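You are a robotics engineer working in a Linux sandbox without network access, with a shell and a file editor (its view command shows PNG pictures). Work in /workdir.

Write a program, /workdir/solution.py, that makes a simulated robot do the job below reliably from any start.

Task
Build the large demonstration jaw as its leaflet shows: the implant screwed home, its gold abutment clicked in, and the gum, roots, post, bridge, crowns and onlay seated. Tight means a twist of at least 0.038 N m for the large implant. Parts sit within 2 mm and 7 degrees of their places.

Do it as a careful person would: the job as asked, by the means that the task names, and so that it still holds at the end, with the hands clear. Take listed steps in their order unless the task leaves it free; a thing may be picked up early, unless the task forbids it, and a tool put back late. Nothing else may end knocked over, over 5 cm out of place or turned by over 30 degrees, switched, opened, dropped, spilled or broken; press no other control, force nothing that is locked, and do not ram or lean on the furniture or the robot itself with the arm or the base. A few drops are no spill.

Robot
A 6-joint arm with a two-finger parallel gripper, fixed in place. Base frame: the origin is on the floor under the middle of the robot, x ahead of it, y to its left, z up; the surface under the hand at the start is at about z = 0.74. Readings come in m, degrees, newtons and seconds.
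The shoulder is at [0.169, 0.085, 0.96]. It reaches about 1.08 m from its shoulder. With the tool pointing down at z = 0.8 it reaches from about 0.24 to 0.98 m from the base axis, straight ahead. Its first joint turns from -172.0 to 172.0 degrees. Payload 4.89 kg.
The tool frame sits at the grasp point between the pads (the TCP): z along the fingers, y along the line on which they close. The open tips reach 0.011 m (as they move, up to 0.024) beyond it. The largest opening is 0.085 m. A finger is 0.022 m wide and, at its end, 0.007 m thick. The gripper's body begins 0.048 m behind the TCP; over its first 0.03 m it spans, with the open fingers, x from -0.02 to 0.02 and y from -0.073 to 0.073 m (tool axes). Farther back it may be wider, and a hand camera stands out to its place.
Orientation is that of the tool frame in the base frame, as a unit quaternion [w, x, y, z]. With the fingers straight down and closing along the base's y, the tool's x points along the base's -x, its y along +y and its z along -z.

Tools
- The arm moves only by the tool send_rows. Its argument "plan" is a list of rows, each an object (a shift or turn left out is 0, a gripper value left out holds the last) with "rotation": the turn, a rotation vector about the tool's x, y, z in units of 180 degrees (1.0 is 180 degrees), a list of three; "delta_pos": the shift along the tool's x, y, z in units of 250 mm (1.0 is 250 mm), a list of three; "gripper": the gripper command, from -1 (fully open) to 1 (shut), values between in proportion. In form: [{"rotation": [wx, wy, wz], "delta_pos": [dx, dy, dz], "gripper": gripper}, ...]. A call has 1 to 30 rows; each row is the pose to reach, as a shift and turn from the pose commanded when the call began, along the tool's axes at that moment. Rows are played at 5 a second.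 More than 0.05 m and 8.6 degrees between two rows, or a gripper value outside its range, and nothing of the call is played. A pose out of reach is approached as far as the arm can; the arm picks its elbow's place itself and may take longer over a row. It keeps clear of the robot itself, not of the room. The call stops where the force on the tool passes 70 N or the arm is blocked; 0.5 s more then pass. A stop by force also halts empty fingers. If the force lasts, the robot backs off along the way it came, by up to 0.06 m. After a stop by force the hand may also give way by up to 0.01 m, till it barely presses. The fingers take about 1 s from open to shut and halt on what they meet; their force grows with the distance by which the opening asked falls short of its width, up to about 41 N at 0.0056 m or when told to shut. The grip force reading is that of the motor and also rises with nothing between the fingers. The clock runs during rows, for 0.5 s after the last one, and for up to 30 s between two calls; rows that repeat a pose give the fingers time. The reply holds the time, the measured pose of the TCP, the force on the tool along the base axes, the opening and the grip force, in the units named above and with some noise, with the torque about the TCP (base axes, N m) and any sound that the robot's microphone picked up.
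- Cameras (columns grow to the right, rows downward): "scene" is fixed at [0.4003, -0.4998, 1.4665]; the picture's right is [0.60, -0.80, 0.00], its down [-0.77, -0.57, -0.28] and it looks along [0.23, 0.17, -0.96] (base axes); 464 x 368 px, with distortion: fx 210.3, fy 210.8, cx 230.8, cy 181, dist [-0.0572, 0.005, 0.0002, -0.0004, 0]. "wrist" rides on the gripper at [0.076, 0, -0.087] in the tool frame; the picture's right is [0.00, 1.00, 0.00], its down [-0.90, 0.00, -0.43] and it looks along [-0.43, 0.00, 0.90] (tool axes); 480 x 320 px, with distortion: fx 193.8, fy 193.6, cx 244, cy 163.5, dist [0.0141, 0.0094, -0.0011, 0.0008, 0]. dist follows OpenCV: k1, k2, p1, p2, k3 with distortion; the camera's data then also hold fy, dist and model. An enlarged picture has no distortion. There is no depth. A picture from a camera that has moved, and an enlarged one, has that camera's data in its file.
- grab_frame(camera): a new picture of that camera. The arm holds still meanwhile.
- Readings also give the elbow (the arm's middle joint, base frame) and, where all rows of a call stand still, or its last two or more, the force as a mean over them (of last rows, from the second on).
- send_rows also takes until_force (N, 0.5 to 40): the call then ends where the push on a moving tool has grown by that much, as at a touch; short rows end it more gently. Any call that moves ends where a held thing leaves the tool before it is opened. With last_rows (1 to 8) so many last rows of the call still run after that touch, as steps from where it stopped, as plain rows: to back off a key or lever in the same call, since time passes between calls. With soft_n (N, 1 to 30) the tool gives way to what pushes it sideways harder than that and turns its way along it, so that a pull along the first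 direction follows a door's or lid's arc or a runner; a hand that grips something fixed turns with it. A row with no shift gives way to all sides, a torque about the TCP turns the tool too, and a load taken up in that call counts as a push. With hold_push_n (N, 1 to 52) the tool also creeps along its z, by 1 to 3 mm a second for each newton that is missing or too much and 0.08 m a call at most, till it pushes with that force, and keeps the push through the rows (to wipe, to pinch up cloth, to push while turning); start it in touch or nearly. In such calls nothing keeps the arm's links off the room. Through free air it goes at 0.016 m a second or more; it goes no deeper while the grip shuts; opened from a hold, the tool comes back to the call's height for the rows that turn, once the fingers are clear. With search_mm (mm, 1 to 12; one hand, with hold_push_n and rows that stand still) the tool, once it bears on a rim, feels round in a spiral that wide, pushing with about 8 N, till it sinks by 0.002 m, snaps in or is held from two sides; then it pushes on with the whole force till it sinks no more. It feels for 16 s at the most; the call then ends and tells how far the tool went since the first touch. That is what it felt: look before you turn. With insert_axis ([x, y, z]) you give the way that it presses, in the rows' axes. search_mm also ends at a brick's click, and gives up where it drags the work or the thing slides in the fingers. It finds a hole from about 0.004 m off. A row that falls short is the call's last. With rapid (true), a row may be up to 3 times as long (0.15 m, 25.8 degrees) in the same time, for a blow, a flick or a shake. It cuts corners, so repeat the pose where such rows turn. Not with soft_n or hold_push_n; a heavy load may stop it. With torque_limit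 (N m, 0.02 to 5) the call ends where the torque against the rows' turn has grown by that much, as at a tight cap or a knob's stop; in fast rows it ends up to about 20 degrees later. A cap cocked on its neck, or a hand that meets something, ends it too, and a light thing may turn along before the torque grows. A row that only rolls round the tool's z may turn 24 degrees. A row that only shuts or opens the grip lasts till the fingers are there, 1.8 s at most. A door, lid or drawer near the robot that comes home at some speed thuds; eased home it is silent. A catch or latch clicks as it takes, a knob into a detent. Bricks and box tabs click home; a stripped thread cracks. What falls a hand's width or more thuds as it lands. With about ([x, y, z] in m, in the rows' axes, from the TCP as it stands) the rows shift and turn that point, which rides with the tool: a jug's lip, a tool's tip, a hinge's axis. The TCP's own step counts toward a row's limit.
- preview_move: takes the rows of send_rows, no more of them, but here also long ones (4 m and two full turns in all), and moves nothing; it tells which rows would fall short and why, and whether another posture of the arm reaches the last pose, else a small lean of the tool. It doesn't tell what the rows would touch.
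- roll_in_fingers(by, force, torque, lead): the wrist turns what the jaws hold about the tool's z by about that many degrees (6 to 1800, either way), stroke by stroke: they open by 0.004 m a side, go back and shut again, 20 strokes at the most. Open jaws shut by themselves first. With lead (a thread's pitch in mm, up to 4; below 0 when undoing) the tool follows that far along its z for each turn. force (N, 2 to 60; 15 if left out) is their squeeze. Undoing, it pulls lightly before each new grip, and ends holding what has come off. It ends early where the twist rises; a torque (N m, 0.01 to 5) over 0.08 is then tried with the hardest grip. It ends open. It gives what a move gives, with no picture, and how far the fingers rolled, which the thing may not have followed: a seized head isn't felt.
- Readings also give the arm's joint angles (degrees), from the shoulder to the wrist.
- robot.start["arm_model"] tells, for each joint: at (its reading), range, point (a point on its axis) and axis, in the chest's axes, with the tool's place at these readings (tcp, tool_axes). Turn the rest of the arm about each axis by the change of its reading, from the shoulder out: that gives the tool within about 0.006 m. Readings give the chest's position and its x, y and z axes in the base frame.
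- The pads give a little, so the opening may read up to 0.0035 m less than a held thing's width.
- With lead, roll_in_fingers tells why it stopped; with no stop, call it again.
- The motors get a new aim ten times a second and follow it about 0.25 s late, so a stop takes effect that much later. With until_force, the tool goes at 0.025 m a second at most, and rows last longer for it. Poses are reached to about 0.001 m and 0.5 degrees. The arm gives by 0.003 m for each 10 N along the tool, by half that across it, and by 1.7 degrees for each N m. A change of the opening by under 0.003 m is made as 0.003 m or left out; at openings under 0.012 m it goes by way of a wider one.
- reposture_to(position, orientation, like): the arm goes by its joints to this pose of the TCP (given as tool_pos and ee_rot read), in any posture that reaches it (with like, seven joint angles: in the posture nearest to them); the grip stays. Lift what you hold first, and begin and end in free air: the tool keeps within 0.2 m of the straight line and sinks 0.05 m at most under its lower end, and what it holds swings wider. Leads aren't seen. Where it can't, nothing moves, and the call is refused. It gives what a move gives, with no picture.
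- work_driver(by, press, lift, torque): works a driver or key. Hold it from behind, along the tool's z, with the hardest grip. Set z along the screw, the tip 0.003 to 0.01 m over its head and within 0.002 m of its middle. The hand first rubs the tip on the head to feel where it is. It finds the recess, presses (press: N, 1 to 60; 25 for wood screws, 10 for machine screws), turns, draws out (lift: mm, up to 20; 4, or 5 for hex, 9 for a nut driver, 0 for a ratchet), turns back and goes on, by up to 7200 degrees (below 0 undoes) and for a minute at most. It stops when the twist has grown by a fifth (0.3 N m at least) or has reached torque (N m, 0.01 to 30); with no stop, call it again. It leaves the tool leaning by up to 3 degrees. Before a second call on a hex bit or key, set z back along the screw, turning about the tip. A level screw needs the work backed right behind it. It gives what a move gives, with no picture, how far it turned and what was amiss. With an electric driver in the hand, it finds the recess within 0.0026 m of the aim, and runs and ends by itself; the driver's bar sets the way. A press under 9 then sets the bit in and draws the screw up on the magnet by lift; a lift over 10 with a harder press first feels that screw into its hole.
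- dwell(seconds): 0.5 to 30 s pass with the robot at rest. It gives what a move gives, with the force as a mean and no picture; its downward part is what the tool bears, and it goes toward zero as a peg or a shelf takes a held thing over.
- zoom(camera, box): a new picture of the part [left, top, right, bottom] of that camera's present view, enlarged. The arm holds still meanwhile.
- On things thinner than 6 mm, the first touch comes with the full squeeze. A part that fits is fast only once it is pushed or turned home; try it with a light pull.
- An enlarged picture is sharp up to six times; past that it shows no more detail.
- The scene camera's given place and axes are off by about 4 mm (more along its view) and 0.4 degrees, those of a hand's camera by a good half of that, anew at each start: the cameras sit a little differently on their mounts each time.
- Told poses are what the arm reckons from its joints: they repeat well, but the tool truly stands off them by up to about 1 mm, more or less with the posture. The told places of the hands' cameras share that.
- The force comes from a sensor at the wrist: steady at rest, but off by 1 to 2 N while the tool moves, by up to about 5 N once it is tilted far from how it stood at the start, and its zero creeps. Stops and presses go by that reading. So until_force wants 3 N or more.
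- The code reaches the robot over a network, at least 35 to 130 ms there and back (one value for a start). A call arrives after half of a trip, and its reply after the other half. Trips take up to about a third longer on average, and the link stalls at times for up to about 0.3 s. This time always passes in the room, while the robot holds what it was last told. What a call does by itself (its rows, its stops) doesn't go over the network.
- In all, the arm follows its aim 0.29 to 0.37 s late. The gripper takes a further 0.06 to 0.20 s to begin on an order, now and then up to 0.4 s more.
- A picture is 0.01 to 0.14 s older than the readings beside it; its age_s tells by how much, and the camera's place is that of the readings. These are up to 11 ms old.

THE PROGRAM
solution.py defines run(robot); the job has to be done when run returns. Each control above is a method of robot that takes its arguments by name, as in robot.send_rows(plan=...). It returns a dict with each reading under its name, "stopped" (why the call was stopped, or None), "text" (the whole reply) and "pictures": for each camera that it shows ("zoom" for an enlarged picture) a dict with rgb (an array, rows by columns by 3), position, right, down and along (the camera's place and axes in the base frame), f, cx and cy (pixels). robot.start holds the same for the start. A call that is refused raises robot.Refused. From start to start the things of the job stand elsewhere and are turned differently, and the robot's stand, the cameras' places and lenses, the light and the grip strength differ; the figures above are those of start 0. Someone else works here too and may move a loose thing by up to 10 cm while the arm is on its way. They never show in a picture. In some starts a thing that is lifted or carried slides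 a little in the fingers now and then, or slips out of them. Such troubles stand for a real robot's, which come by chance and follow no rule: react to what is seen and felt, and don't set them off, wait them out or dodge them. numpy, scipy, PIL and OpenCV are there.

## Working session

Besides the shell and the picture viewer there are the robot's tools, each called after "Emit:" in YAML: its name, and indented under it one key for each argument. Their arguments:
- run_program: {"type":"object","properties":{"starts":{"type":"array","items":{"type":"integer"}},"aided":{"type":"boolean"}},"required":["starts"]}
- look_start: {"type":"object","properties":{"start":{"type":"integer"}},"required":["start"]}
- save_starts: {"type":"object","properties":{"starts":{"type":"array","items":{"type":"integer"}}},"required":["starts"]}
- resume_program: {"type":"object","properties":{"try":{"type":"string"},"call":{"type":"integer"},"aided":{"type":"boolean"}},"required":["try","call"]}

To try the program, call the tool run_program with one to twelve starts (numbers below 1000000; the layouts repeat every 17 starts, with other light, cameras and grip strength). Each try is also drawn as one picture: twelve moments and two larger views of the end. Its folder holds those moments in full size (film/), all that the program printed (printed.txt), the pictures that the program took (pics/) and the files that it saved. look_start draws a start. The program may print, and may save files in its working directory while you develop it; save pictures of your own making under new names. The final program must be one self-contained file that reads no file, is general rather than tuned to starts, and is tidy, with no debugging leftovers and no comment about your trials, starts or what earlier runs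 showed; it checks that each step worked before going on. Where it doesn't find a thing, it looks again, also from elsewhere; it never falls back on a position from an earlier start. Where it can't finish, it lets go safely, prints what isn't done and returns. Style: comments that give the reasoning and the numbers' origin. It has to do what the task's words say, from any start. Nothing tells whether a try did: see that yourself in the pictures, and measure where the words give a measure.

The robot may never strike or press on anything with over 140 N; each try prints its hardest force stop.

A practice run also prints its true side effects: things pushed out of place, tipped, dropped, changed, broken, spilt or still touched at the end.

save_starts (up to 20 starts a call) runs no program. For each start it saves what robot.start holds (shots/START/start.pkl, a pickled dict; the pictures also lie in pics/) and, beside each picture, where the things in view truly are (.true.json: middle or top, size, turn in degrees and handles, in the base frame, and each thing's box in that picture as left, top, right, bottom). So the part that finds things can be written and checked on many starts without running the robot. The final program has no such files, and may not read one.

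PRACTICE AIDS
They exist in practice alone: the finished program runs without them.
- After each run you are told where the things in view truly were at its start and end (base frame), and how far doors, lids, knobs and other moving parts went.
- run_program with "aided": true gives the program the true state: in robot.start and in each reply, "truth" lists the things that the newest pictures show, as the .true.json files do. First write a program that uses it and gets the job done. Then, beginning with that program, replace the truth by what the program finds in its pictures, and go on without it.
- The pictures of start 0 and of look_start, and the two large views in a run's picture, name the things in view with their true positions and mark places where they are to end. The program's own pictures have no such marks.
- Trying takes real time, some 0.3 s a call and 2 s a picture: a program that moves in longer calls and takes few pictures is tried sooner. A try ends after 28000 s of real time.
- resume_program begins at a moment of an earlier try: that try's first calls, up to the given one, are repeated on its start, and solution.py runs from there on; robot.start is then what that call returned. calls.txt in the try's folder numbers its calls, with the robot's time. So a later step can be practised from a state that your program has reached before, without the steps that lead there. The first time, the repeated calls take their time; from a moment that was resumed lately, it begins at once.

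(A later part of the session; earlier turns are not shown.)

```bash
cd /workdir/dev; cat see.py find.py
```

```text
def camera_pose(picture):
    axes = np.c_[picture["right"], picture["down"], picture["along"]]
    return frame(picture["position"], Rotation.from_matrix(axes).as_matrix())


class View:
    """An enlarged picture (no distortion) with its camera and its colour edges. The camera truly stands
    off its told pose by the mount; blockers are bodies that may hide things."""

    def __init__(self, picture, told=None, mount=np.eye(4), blockers=()):
        self.told = camera_pose(picture) if told is None else told
        self.set_mount(mount)
        self.f, self.centre = picture["f"], np.array([picture["cx"], picture["cy"]])
        self.rgb = picture["rgb"]
        self.size = np.array(self.rgb.shape[1::-1])
        self.blockers = list(blockers)

    def set_mount(self, mount):
        self.pose = self.told @ mount
        self.R, self.eye = self.pose[:3, :3], self.pose[:3, 3]

    def project(self, points):
        q = (np.asarray(points) - self.eye) @ self.R
        depth = np.maximum(q[..., 2], 0.005)
        return self.centre + self.f * q[..., :2] / depth[..., None], depth

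    def rays(self, pixels):
        q = (np.asarray(pixels, float) - self.centre) / self.f
        return np.concatenate([q, np.ones(q.shape[:-1] + (1,))], -1) @ self.R.T

    def on_level(self, pixels, z):
        rays = self.rays(pixels)
        return self.eye + rays * ((z - self.eye[2]) / np.minimum(rays[..., 2:], -1e-3))

    def inside(self, pixels, margin=0):
        return np.all((pixels >= margin) & (pixels <= self.size - 1 - margin), -1)

    @cached_property
    def tensor(self):
        return edge_tensor(self.rgb)

    @lru_cache(64)
    def directions(self, blur):
        return directions(self.tensor, blur)

    @cached_property
    def tint(self):
        """Per pixel: how yellow and how green it is, as log ratios that shade doesn't change."""
        r, g, b = cv2.split(np.log(cv2.GaussianBlur(self.rgb.astype(np.float32), (0, 0), 1.5) + 4))
        return np.dstack([r - b, g - (r + b) / 2])


def edge_tensor(rgb, valid=slice(None)):
    """Per pixel: the squared colour gradient in units of the picture's grain, as its doubled-angle
    vector and its size. Soft shadows are filtered out."""
    r, g, b = cv2.split(rgb.astype(np.float32))
    light = cv2.GaussianBlur((r + g + b) / 3, (0, 0), 8) + 40
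    total = 0
    for channel in ((r + g + b) / 3, r - g, (r + g) / 2 - b):
        channel = (cv2.GaussianBlur(channel, (0, 0), 1.0) - 0.7 * cv2.GaussianBlur(channel, (0, 0), 4)) / light
        gx, gy = cv2.Sobel(channel, -1, 1, 0) / 8, cv2.Sobel(channel, -1, 0, 1) / 8
        grain = max(np.percentile((gx * gx + gy * gy)[valid], 40) * 2, 0.0012 ** 2)
        total = total + np.dstack([gx * gx - gy * gy, 2 * gx * gy, gx * gx + gy * gy]) / np.float32(grain)
    return total


def directions(tensor, blur):
    """The edges' doubled-angle vectors, all clear ones of about the same length, blurred by so many pixels."""
    return cv2.GaussianBlur(tensor[..., :2] / (tensor[..., 2:] + 5 ** 2), (0, 0), blur)


def sample(image, pixels):
    pixels = np.asarray(pixels, np.float32)
    flat = pixels.reshape(-1, 2)
    rows = -(-len(flat) // 1024)
    grid = np.zeros((max(rows, 1) * 1024, 2), np.float32)
    grid[:len(flat)] = flat
    out = cv2.remap(image, grid.reshape(-1, 1024, 2), None, cv2.INTER_LINEAR)
    return out.reshape((-1,) + image.shape[2:])[:len(flat)].reshape(pixels.shape[:-1] + image.shape[2:])


def hidden(view, pixels, depth, bodies, slack=0.0012):
    """Which of these points lie behind one of the bodies, (shape, pose) each."""
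    out = np.zeros(len(pixels), bool)
    if not len(pixels):
        return out
    low, high = pixels.min(0), pixels.max(0)
    for shape, pose in bodies:
        uv, z = view.project(place(pose, shape.points))
        if np.any(uv.max(0) < low) or np.any(uv.min(0) > high):
            continue
        tri = uv[shape.faces]
        e1, e2 = tri[:, 1] - tri[:, 0], tri[:, 2] - tri[:, 0]
        det = e1[:, 0] * e2[:, 1] - e1[:, 1] * e2[:, 0]
        keep = (det < -1e-6) & np.all(tri.max(1) > low, 1) & np.all(tri.min(1) < high, 1)
        if not keep.any():
            continue
        e1, e2, det, first, w = e1[keep], e2[keep], det[keep], tri[keep, 0], 1 / z[shape.faces[keep]]
        ka, kb = np.array([e2[:, 1], -e2[:, 0]]) / det, np.array([-e1[:, 1], e1[:, 0]]) / det
        a, b = pixels @ ka - (first.T * ka).sum(0), pixels @ kb - (first.T * kb).sum(0)
        i, j = np.nonzero((a > 1e-3) & (b > 1e-3) & (a + b < 0.999))
        near = 1 / (w[j, 0] + a[i, j] * (w[j, 1] - w[j, 0]) + b[i, j] * (w[j, 2] - w[j, 0]))
        out[i[near < depth[i] - slack]] = True
    return out


def outline(shape, pose, view, others=(), count=None):
    """Points on the shape's visible silhouettes and creases: where they are on the shape,
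    their pixels and their unit normals in the picture."""
    eye, count = place(inv(pose), view.eye), count or shape.samples
    to_eye = eye - shape.points[shape.edges[:, 0]]
    facing = np.einsum("esk,ek->es", shape.normals[shape.sides], to_eye) > 0
    chosen = shape.edges[(facing[:, 0] != facing[:, 1]) | (shape.sharp & facing.any(1))]
    uv = view.project(place(pose, shape.points))[0]
    step = uv[chosen[:, 1]] - uv[chosen[:, 0]]
    length = np.linalg.norm(step, axis=1)
    ends = np.cumsum(length)
    along = (np.arange(count) + 0.5) / count * ends[-1]
    which = np.searchsorted(ends, along)
    share = (1 - (ends[which] - along) / length[which])[:, None]
    local = shape.points[chosen[which, 0]] * (1 - share) + shape.points[chosen[which, 1]] * share
    pixels, depth = view.project(place(pose, local))
    normals = step[which, ::-1] * [1, -1] / length[which, None]
    keep = view.inside(pixels, 3)
    keep[keep] = ~hidden(view, pixels[keep], depth[keep], [(shape, pose), *others, *view.blockers])
    return local[keep], pixels[keep], normals[keep]


def strength(view, pixels, normals):
    """The edge strength across these normals, in grains; the pixels may have further axes."""
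    t = sample(view.tensor, pixels)
    c, s = normals[..., 0] ** 2 - normals[..., 1] ** 2, 2 * normals[..., 0] * normals[..., 1]
    return np.sqrt(np.maximum(t[..., 0] * c + t[..., 1] * s, 0))


def match_edges(view, pixels, normals, reach):
    """Along each normal, the offset (px) of the likeliest edge within reach, and its weight (0 to 1)."""
    steps = np.arange(-np.ceil(reach) - 1, np.ceil(reach) + 2)
    s = strength(view, pixels[:, None] + steps[:, None] * normals[:, None], normals[:, None])
    left, mid, right = s[:, :-2], s[:, 1:-1], s[:, 2:]
    weight = np.where((mid >= left) & (mid > right), mid ** 2 / (mid ** 2 + 4 ** 2), 0)
    best = np.argmax(weight * (1 + 0.15 * np.log1p(mid)) * np.exp(-0.7 * (steps[1:-1] / reach) ** 2), 1)
    i = np.arange(len(s))
    left, mid, right = left[i, best], mid[i, best], right[i, best]
    fine = np.clip((right - left) / (2 * np.maximum(2 * mid - left - right, 1e-6)), -0.5, 0.5)
    return steps[best + 1] + fine, weight[i, best]


def edge_terms(shape, pose, view, others, reach, count=None):
    """For each visible outline point: its place, the pixels by which it moves across the edge per
    metre of shift, the offset of the edge found there, its weight, and the pixels per metre.
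    reach is in metres."""
    local, pixels, normals = outline(shape, pose, view, others, count)
    points = place(pose, local)
    depth = (points - view.eye) @ view.R[:, 2]
    scale = view.f / np.median(depth) if len(depth) else 1.0
    offset, weight = match_edges(view, pixels, normals, max(reach * scale, 1.5))
    slope = np.c_[normals, -((pixels - view.centre) * normals).sum(1) / view.f] * (view.f / depth)[:, None]
    return points, slope @ view.R.T, offset, weight, scale


def twist(step, about=np.zeros(3)):
    """The pose change for a shift and a rotation vector, turning about this point."""
    R = Rotation.from_rotvec(step[3:6]).as_matrix()
    return frame(about - R @ about + step[:3], R)


# How far a fit may leave its first guess: mm along x, y, z and degrees about them.
LEVEL = (20, 20, 0.01, 0.01, 0.01, 30)
RESTING = (10, 10, 1, 1, 1, 30)
FREE = (10, 10, 5, 15, 15, 20)
REACHES = (3, 2, 1.4, 1, 0.7, 0.5, 0.5)


def fit(shape, pose, views, others=(), spread=FREE, reaches=REACHES, axes=np.eye(3), mount=None, count=None):
    """The pose that lays the shape's outline on the pictures' edges, by Gauss-Newton steps that look for edges
    within ever smaller reaches (mm). The spread counts along these axes. Given the camera's mount, it is
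    fitted too, and returned as well."""
    both = np.kron(np.eye(2), axes)
    prior = both @ np.diag(1 / (np.array(spread) * np.repeat([MM, np.pi / 180], 3)) ** 2) @ both.T
    first, size = pose, 6 if mount is None else 12
    for reach in reaches:
        middle = place(pose, shape.middle)
        moved = np.r_[middle - place(first, shape.middle), Rotation.from_matrix(pose[:3, :3] @ first[:3, :3].T).as_rotvec()]
        H, g = np.diag([0.0] * 6 + [1e5] * 3 + [1e4] * 3), np.zeros(12)
        H[:6, :6], g[:6] = prior, -prior @ moved
        for view in views:
            if mount is not None:
                view.set_mount(mount)
            points, slope, offset, weight, scale = edge_terms(shape, pose, view, others, reach * MM, count)
            J = np.c_[slope, np.cross(points - middle, slope), -slope @ view.R, -np.cross(points - view.eye, slope) @ view.R]
            # Neighbouring points share their errors, so about five of them count as one.
            scatter = max(0.35 * reach * MM * scale, 0.7)
            weight = 0.2 * weight / (scatter ** 2 + offset ** 2)
            H += J.T @ (J * weight[:, None])
            g += J.T @ (weight * offset)
        step = np.linalg.solve(H[:size, :size], g[:size])
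        pose = twist(step, middle) @ pose
        if mount is not None:
            mount = mount @ twist(step[6:])
    return pose if mount is None else (pose, mount)


def support(shape, pose, views, others=(), within=0.35):
    """The share of the visible outline that has an edge within about so many mm. It is taken lengthwise and
    crosswise, so that a pair of parallel edges doesn't pass for a long part."""
    found, whole = np.zeros(2), np.zeros(2)
    for view in views:
        _, pixels, normals = outline(shape, pose, view, others)
        if len(pixels):
            tolerance = max(within * MM * view.f / np.linalg.norm(place(pose, shape.middle) - view.eye), 0.7)
            offset, weight = match_edges(view, pixels, normals, 2 * tolerance)
            ways = (normals @ np.linalg.eigh(normals.T @ normals)[1]) ** 2
            found, whole = found + weight * np.exp(-0.5 * (offset / tolerance) ** 2) @ ways, whole + ways.sum(0)
    overall = found.sum() / max(whole.sum(), 1)
    return np.sqrt(np.prod((found + 4 * overall) / (whole + 4))) * min(1, whole.sum() / 40)


def refit(shape, pose, views, others, spreads, **options):
    """The best (support, pose) of fits with these spreads, each with the handicap that a freer fit has to make up."""
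    poses = [(fit(shape, pose, views, others, spread, **options), handicap) for spread, handicap in spreads.items()]
    return max(((support(shape, T, views, others) - handicap, T) for T, handicap in poses), key=first)


def first(entry):
    return entry[0]


class Eye:
    """The wrist camera. Its told place is about 1 mm off the tool's told pose, so it is reckoned from the tool."""

    def __init__(self, robot, arm):
        self.robot, self.arm = robot, arm
        self.whole = View(robot.start["pictures"]["wrist"])
        self.in_tool, self.mount = inv(arm.pose) @ self.whole.told, np.eye(4)

    def take(self, box):
        picture = self.robot.zoom(camera="wrist", box=[int(round(edge)) for edge in box])["pictures"]["zoom"]
        # The picture's axes are told more finely than the tool's quaternion.
        tool = self.arm.pose = frame(self.arm.pose[:3, 3], camera_pose(picture)[:3, :3] @ self.in_tool[:3, :3].T)
        return View(picture, tool @ self.in_tool, self.mount, [(hand_shape(round(self.arm.opening / MM)), tool)])

    def take_of(self, shape, pose, margin=0.008):
        """The smallest picture that holds this body; a box under a sixth of the view would show no more."""
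        q = place(inv(self.arm.pose @ self.in_tool) @ pose, shape.points)
        scale = self.whole.f / np.maximum(q[:, 2:], 0.03)
        pixels = self.whole.centre + q[:, :2] * scale
        low, high = np.clip([(pixels - margin * scale).min(0), (pixels + margin * scale).max(0)], 0, self.whole.size)
        half = self.whole.size / 2 * np.clip(((high - low) / self.whole.size).max(), 1 / 6, 1)
        middle = np.clip((low + high) / 2, half, self.whole.size - half)
        return self.take([*(middle - half), *(middle + half)])


def find_bar(shape, views, centre, span, cell=2 * MM):
    """Likely poses of the block, the rack or the gum within the span around a point of the table, best first.
    The pictures are redrawn as from straight above at the level of its upper face, where that face has its
    true form, and that form is tried at every place and heading."""
    level = shape.points[-1, 2]  # the last points are a rim's
    steps = np.arange(-span, span, cell)
    grid = centre + np.dstack([*np.meshgrid(steps, steps), np.full((len(steps),) * 2, level)])
    edges, seen = 0, 0
    for view in views:
        pixels = view.project(grid)[0]
        valid = view.inside(pixels, 4)
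        if valid.sum() > 500:
            size = view.f * cell / (view.eye[2] - centre[2])
            picture = sample(cv2.GaussianBlur(view.rgb, (0, 0), 0.4 * size), np.clip(pixels, 0, view.size - 1))
            edges, seen = edges + directions(edge_tensor(picture, valid), 0.5) * valid[..., None], seen + valid
    if not np.any(seen):
        return []
    edges = cv2.split((edges / np.maximum(seen, 1)[..., None]).astype(np.float32))
    above = View({"rgb": np.zeros((3000, 3000, 0)), "f": 1e5, "cx": 1500, "cy": 1500}, frame([0, 0, 15], rot(EX, 180)))
    points, _, normals = outline(shape, np.eye(4), above, count=500)
    top = np.abs(points[:, 2] - level) < 1.5 * MM
    points, normals = points[top, :2] @ [1, 1j], normals[top] @ [1, -1j]
    half, peaks = int(shape.radius / cell) + 2, []
    for heading in np.arange(0, 2 * np.pi, 2.5 * cell / shape.radius):
        turn = np.exp(1j * heading)
        stencil = np.zeros((2 * half + 1,) * 2, complex)
        at = np.round(points * turn / cell)
        np.add.at(stencil, (at.imag.astype(int) + half, at.real.astype(int) + half), (normals * turn) ** 2 / len(points))
        score = sum(cv2.filter2D(edge, -1, part.astype(np.float32), borderType=cv2.BORDER_CONSTANT)
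                    for edge, part in zip(edges, (stencil.real, stencil.imag)))
        row, column = np.unravel_index(score.argmax(), score.shape)
        peaks.append((score.max(), frame(grid[row, column] - UP * level, rot(UP, np.degrees(heading)))))
    return distinct(peaks, shape, 4)


def search(part, rests, spot, views, others, reach=0.02):
    """The best (support, pose) of a part that lies in one of these ways with its middle within reach of the spot.
    Its outline is tried at every heading and place, and the best few are fitted."""
    shape, steps = part.shape, np.linspace(-reach, reach, 19)
    shifts = np.dstack([*np.meshgrid(steps, steps), np.zeros((19, 19))]).reshape(-1, 1, 3)
    scored = []
    for rest in rests:
        span = 360 / (part.twins if abs(rest[2, 2]) > 0.99 else 1)
        for heading in np.arange(0, span, min(20, np.degrees(0.008 / shape.radius))):
            pose, total, count = frame(spot, rot(UP, heading)) @ rest, 0, 0
            for view in views:
                local, _, normals = outline(shape, pose, view, others, 50)
                pixels, depth = view.project(place(pose, local) + shifts)
                if len(local):
                    edges = sample(view.directions(round(1.2 * MM * view.f / depth.mean() * 2) / 2), pixels)
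                    wanted = (normals @ [1, 1j]) ** 2
                    total, count = total + edges[..., 0] @ wanted.real + edges[..., 1] @ wanted.imag, count + len(local)
            if count:
                scored.append((total.max() / max(count, 20 * len(views)), shifted(pose, shifts[total.argmax(), 0])))
    poses = [fit(shape, pose, views, others, RESTING, count=80) for _, pose in distinct(scored, shape, 3)]
    return max(((support(shape, pose, views, others, 0.6), pose) for pose in poses), key=first, default=(0, None))


def facing(views, point, count=4):
    """The views that show this point best: large, and not at the picture's rim."""
    views = [view for view in views if view.inside(view.project(point)[0], 12)]
    return sorted(views, key=lambda view: np.linalg.norm(view.eye - point) / view.f)[:count]


def distinct(scored, shape, count):
    """The best of these (score, pose) that differ by over 8 mm somewhere on the shape."""
    kept = []
    for score, pose in sorted(scored, key=lambda entry: -entry[0]):
        if len(kept) < count and all(distance(shape, pose, other) > 0.008 for _, other in kept):
            kept.append((score, pose))
    return kept


def distance(shape, a, b):
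    return np.linalg.norm(place(a - b, shape.points), axis=1).max()
```

```bash
cd /workdir/dev; cat arm.py parts.py table.py
```

```text
class Trouble(Exception):
    """A step did not work; the message says which."""


DOWN = np.diag([-1.0, 1.0, -1.0])  # fingers straight down, closing along the base's y
OPEN = 0.085
BALL = np.array([rot(UP, turn) @ rot(EY, slope) @ EX for turn in range(0, 360, 30) for slope in (0, 25, 50, 75)])


def tip_reach(opening):
    """How far the fingertips stand beyond the TCP: they swing on 57 mm links, from 11 mm when open to 24."""
    return np.sqrt(0.05715 ** 2 - (opening / 2 - 0.00587) ** 2) - 0.03285


def outward(point):
    return unit(point * [1, 1, 0])


class Arm:
    """Motion and kinematics. Rows count from the commanded pose, which isn't told, so it is tracked as aim."""

    def __init__(self, robot):
        self.robot = robot
        start, model = robot.start, robot.start["arm_model"]
        self.joints = [i for i, axis in enumerate(model["axis"]) if any(axis)]
        chest = frame(start["chest position"], np.array(start["chest axes"]).T)
        self.rest, self.limits = np.array(model["at"])[self.joints], np.array(model["range"])[self.joints]
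        self.pivots = place(chest, np.array(model["point"])[self.joints])
        self.axes = np.array([unit(chest[:3, :3] @ model["axis"][i]) for i in self.joints])
        self.tool = chest @ frame(model["tcp"], Rotation.from_matrix(np.array(model["tool_axes"]).T).as_matrix())
        self.read(start)
        self.aim = self.pose

    def read(self, reply):
        w, x, y, z = reply["ee_rot"]
        self.pose = frame(reply["tool_pos"], Rotation.from_quat([x, y, z, w]).as_matrix())
        self.angles = np.array(reply["joint angles"])[self.joints]
        self.force = np.array(reply.get("mean force", reply["ft_force"]))
        self.opening, self.reply = reply["grip_width"], reply
        return reply

    def forward(self, angles):
        """The tool's pose, and a point on each joint's axis and that axis."""
        turns = Rotation.from_rotvec(self.axes * np.radians(angles - self.rest)[:, None]).as_matrix()
        T, pivots, axes = np.eye(4), [], []
        for turn, pivot, axis in zip(turns, self.pivots, self.axes):
            pivots.append(place(T, pivot))
            axes.append(T[:3, :3] @ axis)
            T = T @ frame(pivot - turn @ pivot, turn)
        return T @ self.tool, np.array(pivots), np.array(axes)

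    def solve(self, T, near=None):
        """Joint angles for a tool pose in the elbow-up posture, or None. The elbow stays 12 degrees from
        straight, the wrist 20 from its singularity and the last joint 6 from its stops."""
        if near is None:
            bearing = np.degrees(np.arctan2(T[1, 3] - self.pivots[0, 1], T[0, 3] - self.pivots[0, 0]))
            near = [bearing - 12, 35, 85, 120, 90, wrap(bearing - 12 - yaw_of(T[:3, :3] @ DOWN))]
        q = np.array(near, float)
        for _ in range(30):
            now, pivots, axes = self.forward(q)
            error = np.r_[T[:3, 3] - now[:3, 3], 0.3 * Rotation.from_matrix(T[:3, :3] @ now[:3, :3].T).as_rotvec()]
            if np.linalg.norm(error) < 3e-4:
                q[5] = wrap(q[5])
                inside = np.all((q > self.limits[:, 0] + 6) & (q < self.limits[:, 1] - 6))
                return q if inside and 20 < q[4] < 160 else None
            J = np.vstack([np.cross(axes, now[:3, 3] - pivots).T, 0.3 * axes.T])
            step = np.degrees(np.linalg.solve(J.T @ J + 1e-4 * np.eye(6), J.T @ error))
            q += step * min(1, 25 / np.abs(step).max())
            q[2] = max(q[2], 12)
        return None

    def links(self, angles):
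        """Points around the wrist and the end of the forearm, taken as balls of 65 mm radius. The forearm lies
        to one side along the axis of the fourth joint."""
        _, pivots, axes = self.forward(angles)
        along = unit(pivots[2] - pivots[3])
        centres = [pivots[4]] + [pivots[3] + side * axes[3] + back * along for side in (-0.1, 0, 0.1) for back in (0, 0.1)]
        return (np.array(centres)[:, None] + 0.065 * BALL).reshape(-1, 3)

    def play(self, poses, opening=None, **options):
        """Send these tool poses as rows, 30 to a call. Returns why it stopped, or None."""
        for first in range(0, len(poses), 30):
            batch, plan = poses[first:first + 30], []
            for pose in batch:
                step = inv(self.aim) @ pose
                plan.append({"delta_pos": (step[:3, 3] / 0.25).tolist(),
                             "rotation": (Rotation.from_matrix(step[:3, :3]).as_rotvec() / np.pi).tolist()})
                if opening is not None:
                    plan[-1]["gripper"] = float(np.clip(1 - 2 * opening / OPEN, -1, 1))
            before = self.force
            reply = self.read(self.robot.send_rows(plan=plan, **options))
            if reply["stopped"] or "hold_push_n" in options:
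                self.aim = self.pose
                return reply["stopped"]
            # The arm lands anywhere within about 0.6 mm and 0.35 degrees of its aim, so a reading
            # corrects the aim only in part, and not at all while a load bends the arm.
            self.aim = batch[-1]
            if max(np.linalg.norm(self.force), np.linalg.norm(before)) < 4:
                if np.linalg.norm((self.pose - self.aim)[:3, 3]) > 0.006:
                    self.aim = self.pose
                    return "it fell short"
                self.aim = between(self.aim, self.pose, 0.25)
        return None

    def line(self, T, step=0.04, rest=0, opening=None, **options):
        """Straight to T in rows of at most this step, then as many rows at rest."""
        count = max(np.linalg.norm(T[:3, 3] - self.aim[:3, 3]) / step, angle_of(inv(self.aim) @ T) / 8, 1)
        count = int(np.ceil(count))
        return self.play([between(self.aim, T, k / count) for k in range(1, count + 1)] + [T] * rest, opening, **options)

    def crossing(self, T, level):
        """Poses from over the tool to over T, at this level or higher. The tool turns as it would on a move by
        joints, which keeps the last joint within its stops, and is drawn in where it would be out of reach."""
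        goal = self.solve(T)
        if goal is None:
            raise Trouble("a pose is out of reach")
        start, end = [np.r_[pose[:2, 3], max(pose[2, 3], level)] for pose in (self.aim, T)]
        count = int(np.ceil(max(np.linalg.norm(end - start) / 0.04, np.abs(goal - self.angles).max() / 7, 1)))
        poses = []
        for share in np.linspace(0, 1, count + 1):
            angles = self.angles + (goal - self.angles) * share
            R = {0: self.aim, 1: T}.get(share, self.forward(angles)[0])[:3, :3]
            pose = frame(start + (end - start) * share, R)
            drawn = (shifted(pose, -by * outward(pose[:3, 3])) for by in np.arange(0, 0.1, 0.01))
            poses.append(next((near for near in drawn if self.solve(near, angles) is not None), pose))
        return poses

    def follow(self, corners, opening=None):
        """Through free air by these poses, in rows within the limit of 0.05 m and 8.6 degrees."""
        poses = []
        for a, b in zip([self.aim] + corners, corners):
            count = int(np.ceil(max(np.linalg.norm(b[:3, 3] - a[:3, 3]) / 0.045, angle_of(inv(a) @ b) / 8.3) - 1e-3))
            poses += [between(a, b, k / count) for k in range(1, count + 1)]
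        stopped = self.play(poses + corners[-1:], opening)
        if stopped:
            raise Trouble(f"the arm was stopped on its way ({stopped})")

    def feel(self, T, force=4):
        """Slowly straight to T. Returns whether something is in the way. The force reads a few newtons off while the
        tool moves, so a stop over 3.5 mm from the end counts only if a second go gets no farther."""
        stop = None
        while self.line(T, step=0.004, rest=1, until_force=force):
            here = self.pose[:3, 3]
            if np.linalg.norm(here - T[:3, 3]) < 0.0035 or (stop is not None and np.linalg.norm(here - stop) < 0.0007):
                return True
            stop = here
        return False

    def relax(self):
        """Take the load off: the arm gives by 0.3 mm a newton, so its aim may lie far from where it is."""
        for _ in range(3):
            if np.linalg.norm(self.force) > 3:
                self.line(shifted(self.aim, self.force * [0.5, 0.5, 1] * 0.0003), rest=2)
        if np.linalg.norm(self.force) < 4:
            self.aim = self.pose

    def set_opening(self, opening):
        self.play([self.aim] * 3, opening)


class Part:
    """A piece of the kit. seat and slot: its foot's x and z (mm) on the block and in the rack. grip: the height
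    on it (mm) that the pads close on, and by how much the tips reach past that. twins: in how many turns about
    its axis it looks the same. drop: how far (mm) it may fall into its slot. catch: how far (mm) over its seat
    it comes to bear on a thread or a snap."""

    def __init__(self, name, shape, seat=None, grip=None, twins=1, slot=None, drop=0, catch=0):
        self.name, self.shape, self.twins, self.drop, self.catch = name, shape, twins, drop * MM, catch * MM
        self.seat, self.slot = [None if at is None else frame([at[0] * MM, 0, at[1] * MM]) for at in (seat, slot)]
        self.pose, self.guessed, self.not_at, self.bumps = None, False, [], 0
        self.brought, self.fast, self.seated = False, not catch, False
        if grip:
            self.grip, self.depth = np.array(grip) * MM

    @property
    def body(self):
        return self.shape, self.pose

    @property
    def middle(self):
        return place(self.pose, self.shape.middle)

    @cached_property
    def rests(self):
        """Upright, then on each side that looks different, and on its head."""
        sides = [(1, 0, 0), (0, 1, 0), (-1, 0, 0), (0, -1, 0)][:4 // self.twins or 1] + [(0, 0, 1)]
        rests = [frame(self.shape.middle * [-1, -1, 0])]
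        for rest in map(self.shape.rest, sides):
            if all(angle_between(rest[2, :3], other[2, :3]) > 20 for other in rests):
                rests.append(rest)
        return rests

    @cached_property
    def leanings(self):
        """Lying with one end up on something low, such as the gum."""
        poses = [frame(R=rot(np.cross(rest[:3, 2], UP), pitch)) @ rest
                 for rest in self.rests if abs(rest[2, 2]) < 0.3 for pitch in (-14, 14, 24)]
        return [shifted(pose, -np.r_[place(pose, self.shape.middle)[:2], place(pose, self.shape.points)[:, 2].min()])
                for pose in poses if self.shape.high[2] > 0.04]

    def like(self, pose, other):
        """Of the poses that look the same as this one, the nearest to the other."""
        if self.twins == ROUND:
            z = pose[:3, 2]
            y = unit(np.cross(z, other[:3, 0]))
            return frame(pose[:3, 3], np.c_[np.cross(y, z), y, z]) if y.any() else pose
        return min(self.twins_of(pose), key=lambda T: angle_of(inv(T) @ other))

    def twins_of(self, pose, least=1):
        count = max(self.twins, least)
        return [pose @ frame(R=rot(UP, 360 * k / count)) for k in range(count)]

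    def lose(self):
        """It isn't here. If a survey took something else for it, the next is not to do so again."""
        self.not_at, self.pose = self.not_at + [self.middle] * self.guessed, None

    def off(self, pose):
        """How far the part is from this pose: the shift of its middle along the pose's axes, and the angle."""
        step = inv(pose) @ self.like(self.pose, pose)
        return place(step, self.shape.middle) - self.shape.middle, angle_of(step)

    def near(self, pose):
        """Whether it stands in or on this seat or slot, though perhaps not home or the wrong way round."""
        shift = self.off(pose)[0]
        return np.hypot(*shift[:2]) < 0.004 and shift[2] < 0.01 and self.pose[2, 2] > 0.98


ROUND = 24


def kit():
    """The parts in the order of the leaflet."""
    return [Part("implant", IMPLANT, (-45.9, 24), (36, 5), ROUND, slot=(-23.5, 7.9), drop=14, catch=5.6),
            Part("gum", GUM, (0, 52), (4.5, 3.3)),
            Part("canine root", CANINE, (-70, 21), (41, 5), 2, slot=(-70.5, 5), drop=16),
            Part("premolar root", PREMOLAR, (-22.1, 21), (42, 5), 2, slot=(117.5, 5), drop=16),
            Part("molar root", MOLAR, (35.5, 21), (42, 5), 2, slot=(-164.5, 5), drop=16),
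            Part("drilled molar", DRILLED, (68.9, 21), (55, 6), slot=(23.5, 5), drop=16),
            Part("post", POST, (-70, 54), (19, 4), 2, slot=(-117.5, 23), drop=5),
            Part("abutment", ABUTMENT, (-45.9, 59.9), (15, 4), ROUND, slot=(70.5, 28.4), drop=3, catch=5.5),
            Part("bridge", BRIDGE, (9.2, 67), (12, 8)),
            Part("pointed crown", POINTED, (-70, 67.4), (7, 4.5)),
            Part("implant crown", IMPLANT_CROWN, (-45.9, 67.4), (12, 8)),
            Part("onlay", ONLAY, (68.9, 73), (12, 2.8), slot=(164.5, 28.4), drop=2)]


def hand_boxes(grip, opening):
    """Boxes (x from, to, y from, to, z from, to; m) that hold one half of the hand while it closes from this
    opening to that grip: pad, its backing, knuckle, body, base, wrist and camera."""
    inner, outer, tip = grip / 2 / MM, opening / 2 / MM, tip_reach(grip) / MM
    return MM * np.array([[-11, 11, inner, outer + 7.5, tip - 38, tip],
                          [-8, 8, inner + 2, outer + 14, tip - 40, tip - 6],
                          [-20, 20, inner + 2, outer + 31, tip - 62, tip - 36],
                          [-20, 20, 0, max(66, outer + 31), -100, -48],
                          [-42, 42, 0, 45, -250, -70],
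                          [35, 102, 0, 26, -125, -70]])


@lru_cache(None)
def hand_shape(opening_mm):
    """What the hand hides from its camera, a little larger than it is."""
    solids = []
    for x0, x1, y0, y1, z0, z1 in hand_boxes(opening_mm * MM, opening_mm * MM)[:4] / MM:
        for side in (1, -1):
            solids.append([ring(z, x1 + 0.7, (y1 - y0) / 2 + 1, 0.1) + [0, side * (y0 + y1) / 2, 0] for z in (z0, z1 + 0.7)])
    return Shape(solids)


@lru_cache(None)
def hand_cloud(grip_mm, opening_mm):
    """Points on the faces of the hand's boxes: 3 mm apart on the fingers, 8 mm on the rest."""
    points = []
    for number, box in enumerate(hand_boxes(grip_mm * MM, opening_mm * MM)):
        ends = box.reshape(3, 2)
        steps = [np.linspace(a, b, int((b - a) / (0.003 if number < 2 else 0.008)) + 2) for a, b in ends]
        grid = np.stack(np.meshgrid(*steps), -1).reshape(-1, 3)
        points.append(grid[np.isclose(grid[..., None], ends).any((1, 2))])
    return np.vstack([np.vstack(points) * [1, side, 1] for side in (1, -1)])


class Table:
    """A height map of the table around the block. It holds what is no piece of the kit; those are drawn in from
    their shapes when needed."""
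    CELL, CELLS = 0.002, 620

    def __init__(self, views, block):
        """Where a camera sees the bare table, all along that ray is free. The table is known by its tint, the
        commonest around the block."""
        self.views, self.middle, self.level = views, block[:3, 3], block[2, 3]
        self.corner = block[:3, 3] - np.array([1, 1, 0]) * self.CELL * self.CELLS / 2
        middle = slice(self.CELLS // 2 - 100, self.CELLS // 2 + 100)
        tints = np.vstack([self.redraw(view, view.tint)[middle, middle].reshape(-1, 2) for view in views])
        tint = np.median(tints[tints.any(1)], 0)
        self.masks = [plain(view, tint) for view in views]
        self.bare = self.seen_free(0)
        self.card = sum(self.redraw(view, np.uint8(view.tint[..., 0] - tint[0] < -0.8)) for view in views) > 0

        # The top is the hull of the bare cells, and goes on behind the farthest ones. Around it is free air.
        seen, away = np.argwhere(self.bare)[:, ::-1], away_from_robot(block)[:2, 1]
        depth = (seen - self.CELLS / 2) @ away * self.CELL
        far = seen[depth >= min(0.15, depth.max())]
        top, behind = np.zeros((2, self.CELLS, self.CELLS), np.uint8)
        cv2.fillConvexPoly(top, cv2.convexHull(seen), 1)
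        cv2.fillConvexPoly(behind, cv2.convexHull(np.vstack([far, far + (away * self.CELLS).astype(int)])), 1)
        self.top = cv2.erode(top, disc(3)) > 0
        taken = (self.top | (cv2.erode(behind, disc(6)) > 0)) & ~self.bare
        self.heights = np.zeros(taken.shape, np.float32)
        for height in np.r_[0:0.1:0.005, 0.1:0.28:0.01]:
            taken &= ~self.seen_free(height)
            self.heights[taken] = height + 0.005
        # What wasn't seen free is no higher than the label feeder (75 mm), or than the leaflet, which leans back.
        self.heights = np.minimum(self.heights, np.maximum(0.08, 0.02 + 2.5 * self.distances(self.bare)))

    def cells(self, points):
        index = np.clip(np.round((points[..., :2] - self.corner[:2]) / self.CELL), 0, self.CELLS - 1).astype(int)
        return index[..., 1], index[..., 0]

    def redraw(self, view, image, height=0.0):
        """What the view's image shows at this height over each cell."""
        K = np.array([[view.f, 0, view.centre[0]], [0, view.f, view.centre[1]], [0, 0, 1]])
        H = K @ view.R.T @ np.c_[self.CELL * EX, self.CELL * EY, self.corner + height * UP - view.eye]
        return cv2.warpPerspective(image, H, (self.CELLS,) * 2, flags=cv2.INTER_NEAREST | cv2.WARP_INVERSE_MAP)

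    def seen_free(self, height):
        return sum(self.redraw(view, mask, height) for view, mask in zip(self.views, self.masks)) > 0

    def distances(self, cells):
        """For each cell, how far the nearest of these is."""
        return cv2.distanceTransform(np.uint8(~cells), cv2.DIST_L2, 5) * self.CELL

    def drawn(self, bodies):
        heights = np.zeros_like(self.heights)
        for shape, pose in bodies:
            points = place(pose, shape.cloud)
            np.maximum.at(heights, self.cells(points), points[:, 2] - self.level)
        return cv2.morphologyEx(heights, cv2.MORPH_CLOSE, disc(1))

    def floor(self, bodies, margin=0):
        """The level of all that stands on the table, these bodies too, widened by so many cells."""
        return self.level + cv2.dilate(np.maximum(self.heights, self.drawn(bodies)), disc(margin))

    def gap(self, floor, points):
        """How far these points could sink before one meets that floor."""
        return (points[:, 2] - floor[self.cells(points)]).min()

    def large(self, bodies):
        """The cells of other things that are over 60 mm wide, as no loose part is."""
        clear = (self.heights == 0) | (self.distances(self.drawn(bodies) > 0) < 0.012)
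        return self.distances(self.distances(clear) > 0.03) < 0.036

    def forget(self, bodies):
        """Take these bodies, with the halo that their edges leave, out of the map."""
        self.heights[(self.distances(self.drawn(bodies) > 0) < 0.014) & ~self.large(bodies)] = 0

    def spots(self, bodies):
        """Where small things stand that aren't among these bodies, the nearest to the block first. Each view votes on what
        is 12 mm over a cell. Steep views count most, since a crown's side can have just the table's colour."""
        odd, votes = 0, 1e-3
        for view, mask in zip(self.views, self.masks):
            rays = view.rays(np.dstack(np.meshgrid(*map(np.arange, view.size))))
            weight = np.float32((rays[..., 2] ** 2 / (rays ** 2).sum(-1)) ** 3)
            for shape, pose in bodies:
                hull = cv2.convexHull(view.project(place(pose, shape.points))[0].astype(np.int32))
                cv2.polylines(cv2.fillConvexPoly(weight, hull, 0), [hull], True, 0, 9)
            odd = odd + self.redraw(view, weight * (1 - cv2.morphologyEx(mask, cv2.MORPH_OPEN, disc(6))), 0.012)
            votes = votes + self.redraw(view, weight, 0.012)
        odd = (cv2.GaussianBlur(odd / votes, (0, 0), 1) > 0.62) & self.top & ~self.large(bodies)
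        spots = self.peaks(self.distances(~odd), 0.005, 0.012)
        return sorted(spots, key=lambda spot: np.linalg.norm(spot - self.middle))[:20]

    def peaks(self, size, least, gap):
        """The table's points where a map of distances peaks, the highest first, each outside the others' circles."""
        size, points = size.copy(), []
        while size.max() > least:
            row, column = np.unravel_index(size.argmax(), size.shape)
            points.append(self.corner + self.CELL * np.array([column, row, 0]))
            cv2.circle(size, (int(column), int(row)), int((size.max() + gap) / self.CELL), 0, -1)
        return points


def plain(view, tint):
    """The pixels that show the table of this tint, as large patches without an edge, or the flat blue card on it."""
    yellow, green = cv2.split(view.tint - tint)
    like = (yellow > -0.07) & (yellow < 0.12) & (np.abs(green) < 0.05)
    smooth = cv2.GaussianBlur(view.tensor[..., 2], (0, 0), 1) < 4 ** 2
    card = cv2.dilate(cv2.erode(np.uint8(yellow < -0.8), disc(2)), disc(10))
    # Opening the mask shuts the gaps in faint outlines.
    mask = cv2.morphologyEx(np.uint8(like & smooth) | card, cv2.MORPH_OPEN, disc(3))
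    _, labels, stats, _ = cv2.connectedComponentsWithStats(mask, connectivity=4)
    return mask * (stats[labels, cv2.CC_STAT_AREA] > 2000)


def disc(radius):
    steps = np.arange(-radius, radius + 1)
    return np.uint8(np.hypot(*np.meshgrid(steps, steps)) <= radius + 0.45)


def away_from_robot(block):
    """The block's frame, turned round if need be so that its y points away from the robot."""
    return block if block[:2, 1] @ block[:2, 3] > 0 else block @ frame(R=rot(UP, 180))
```

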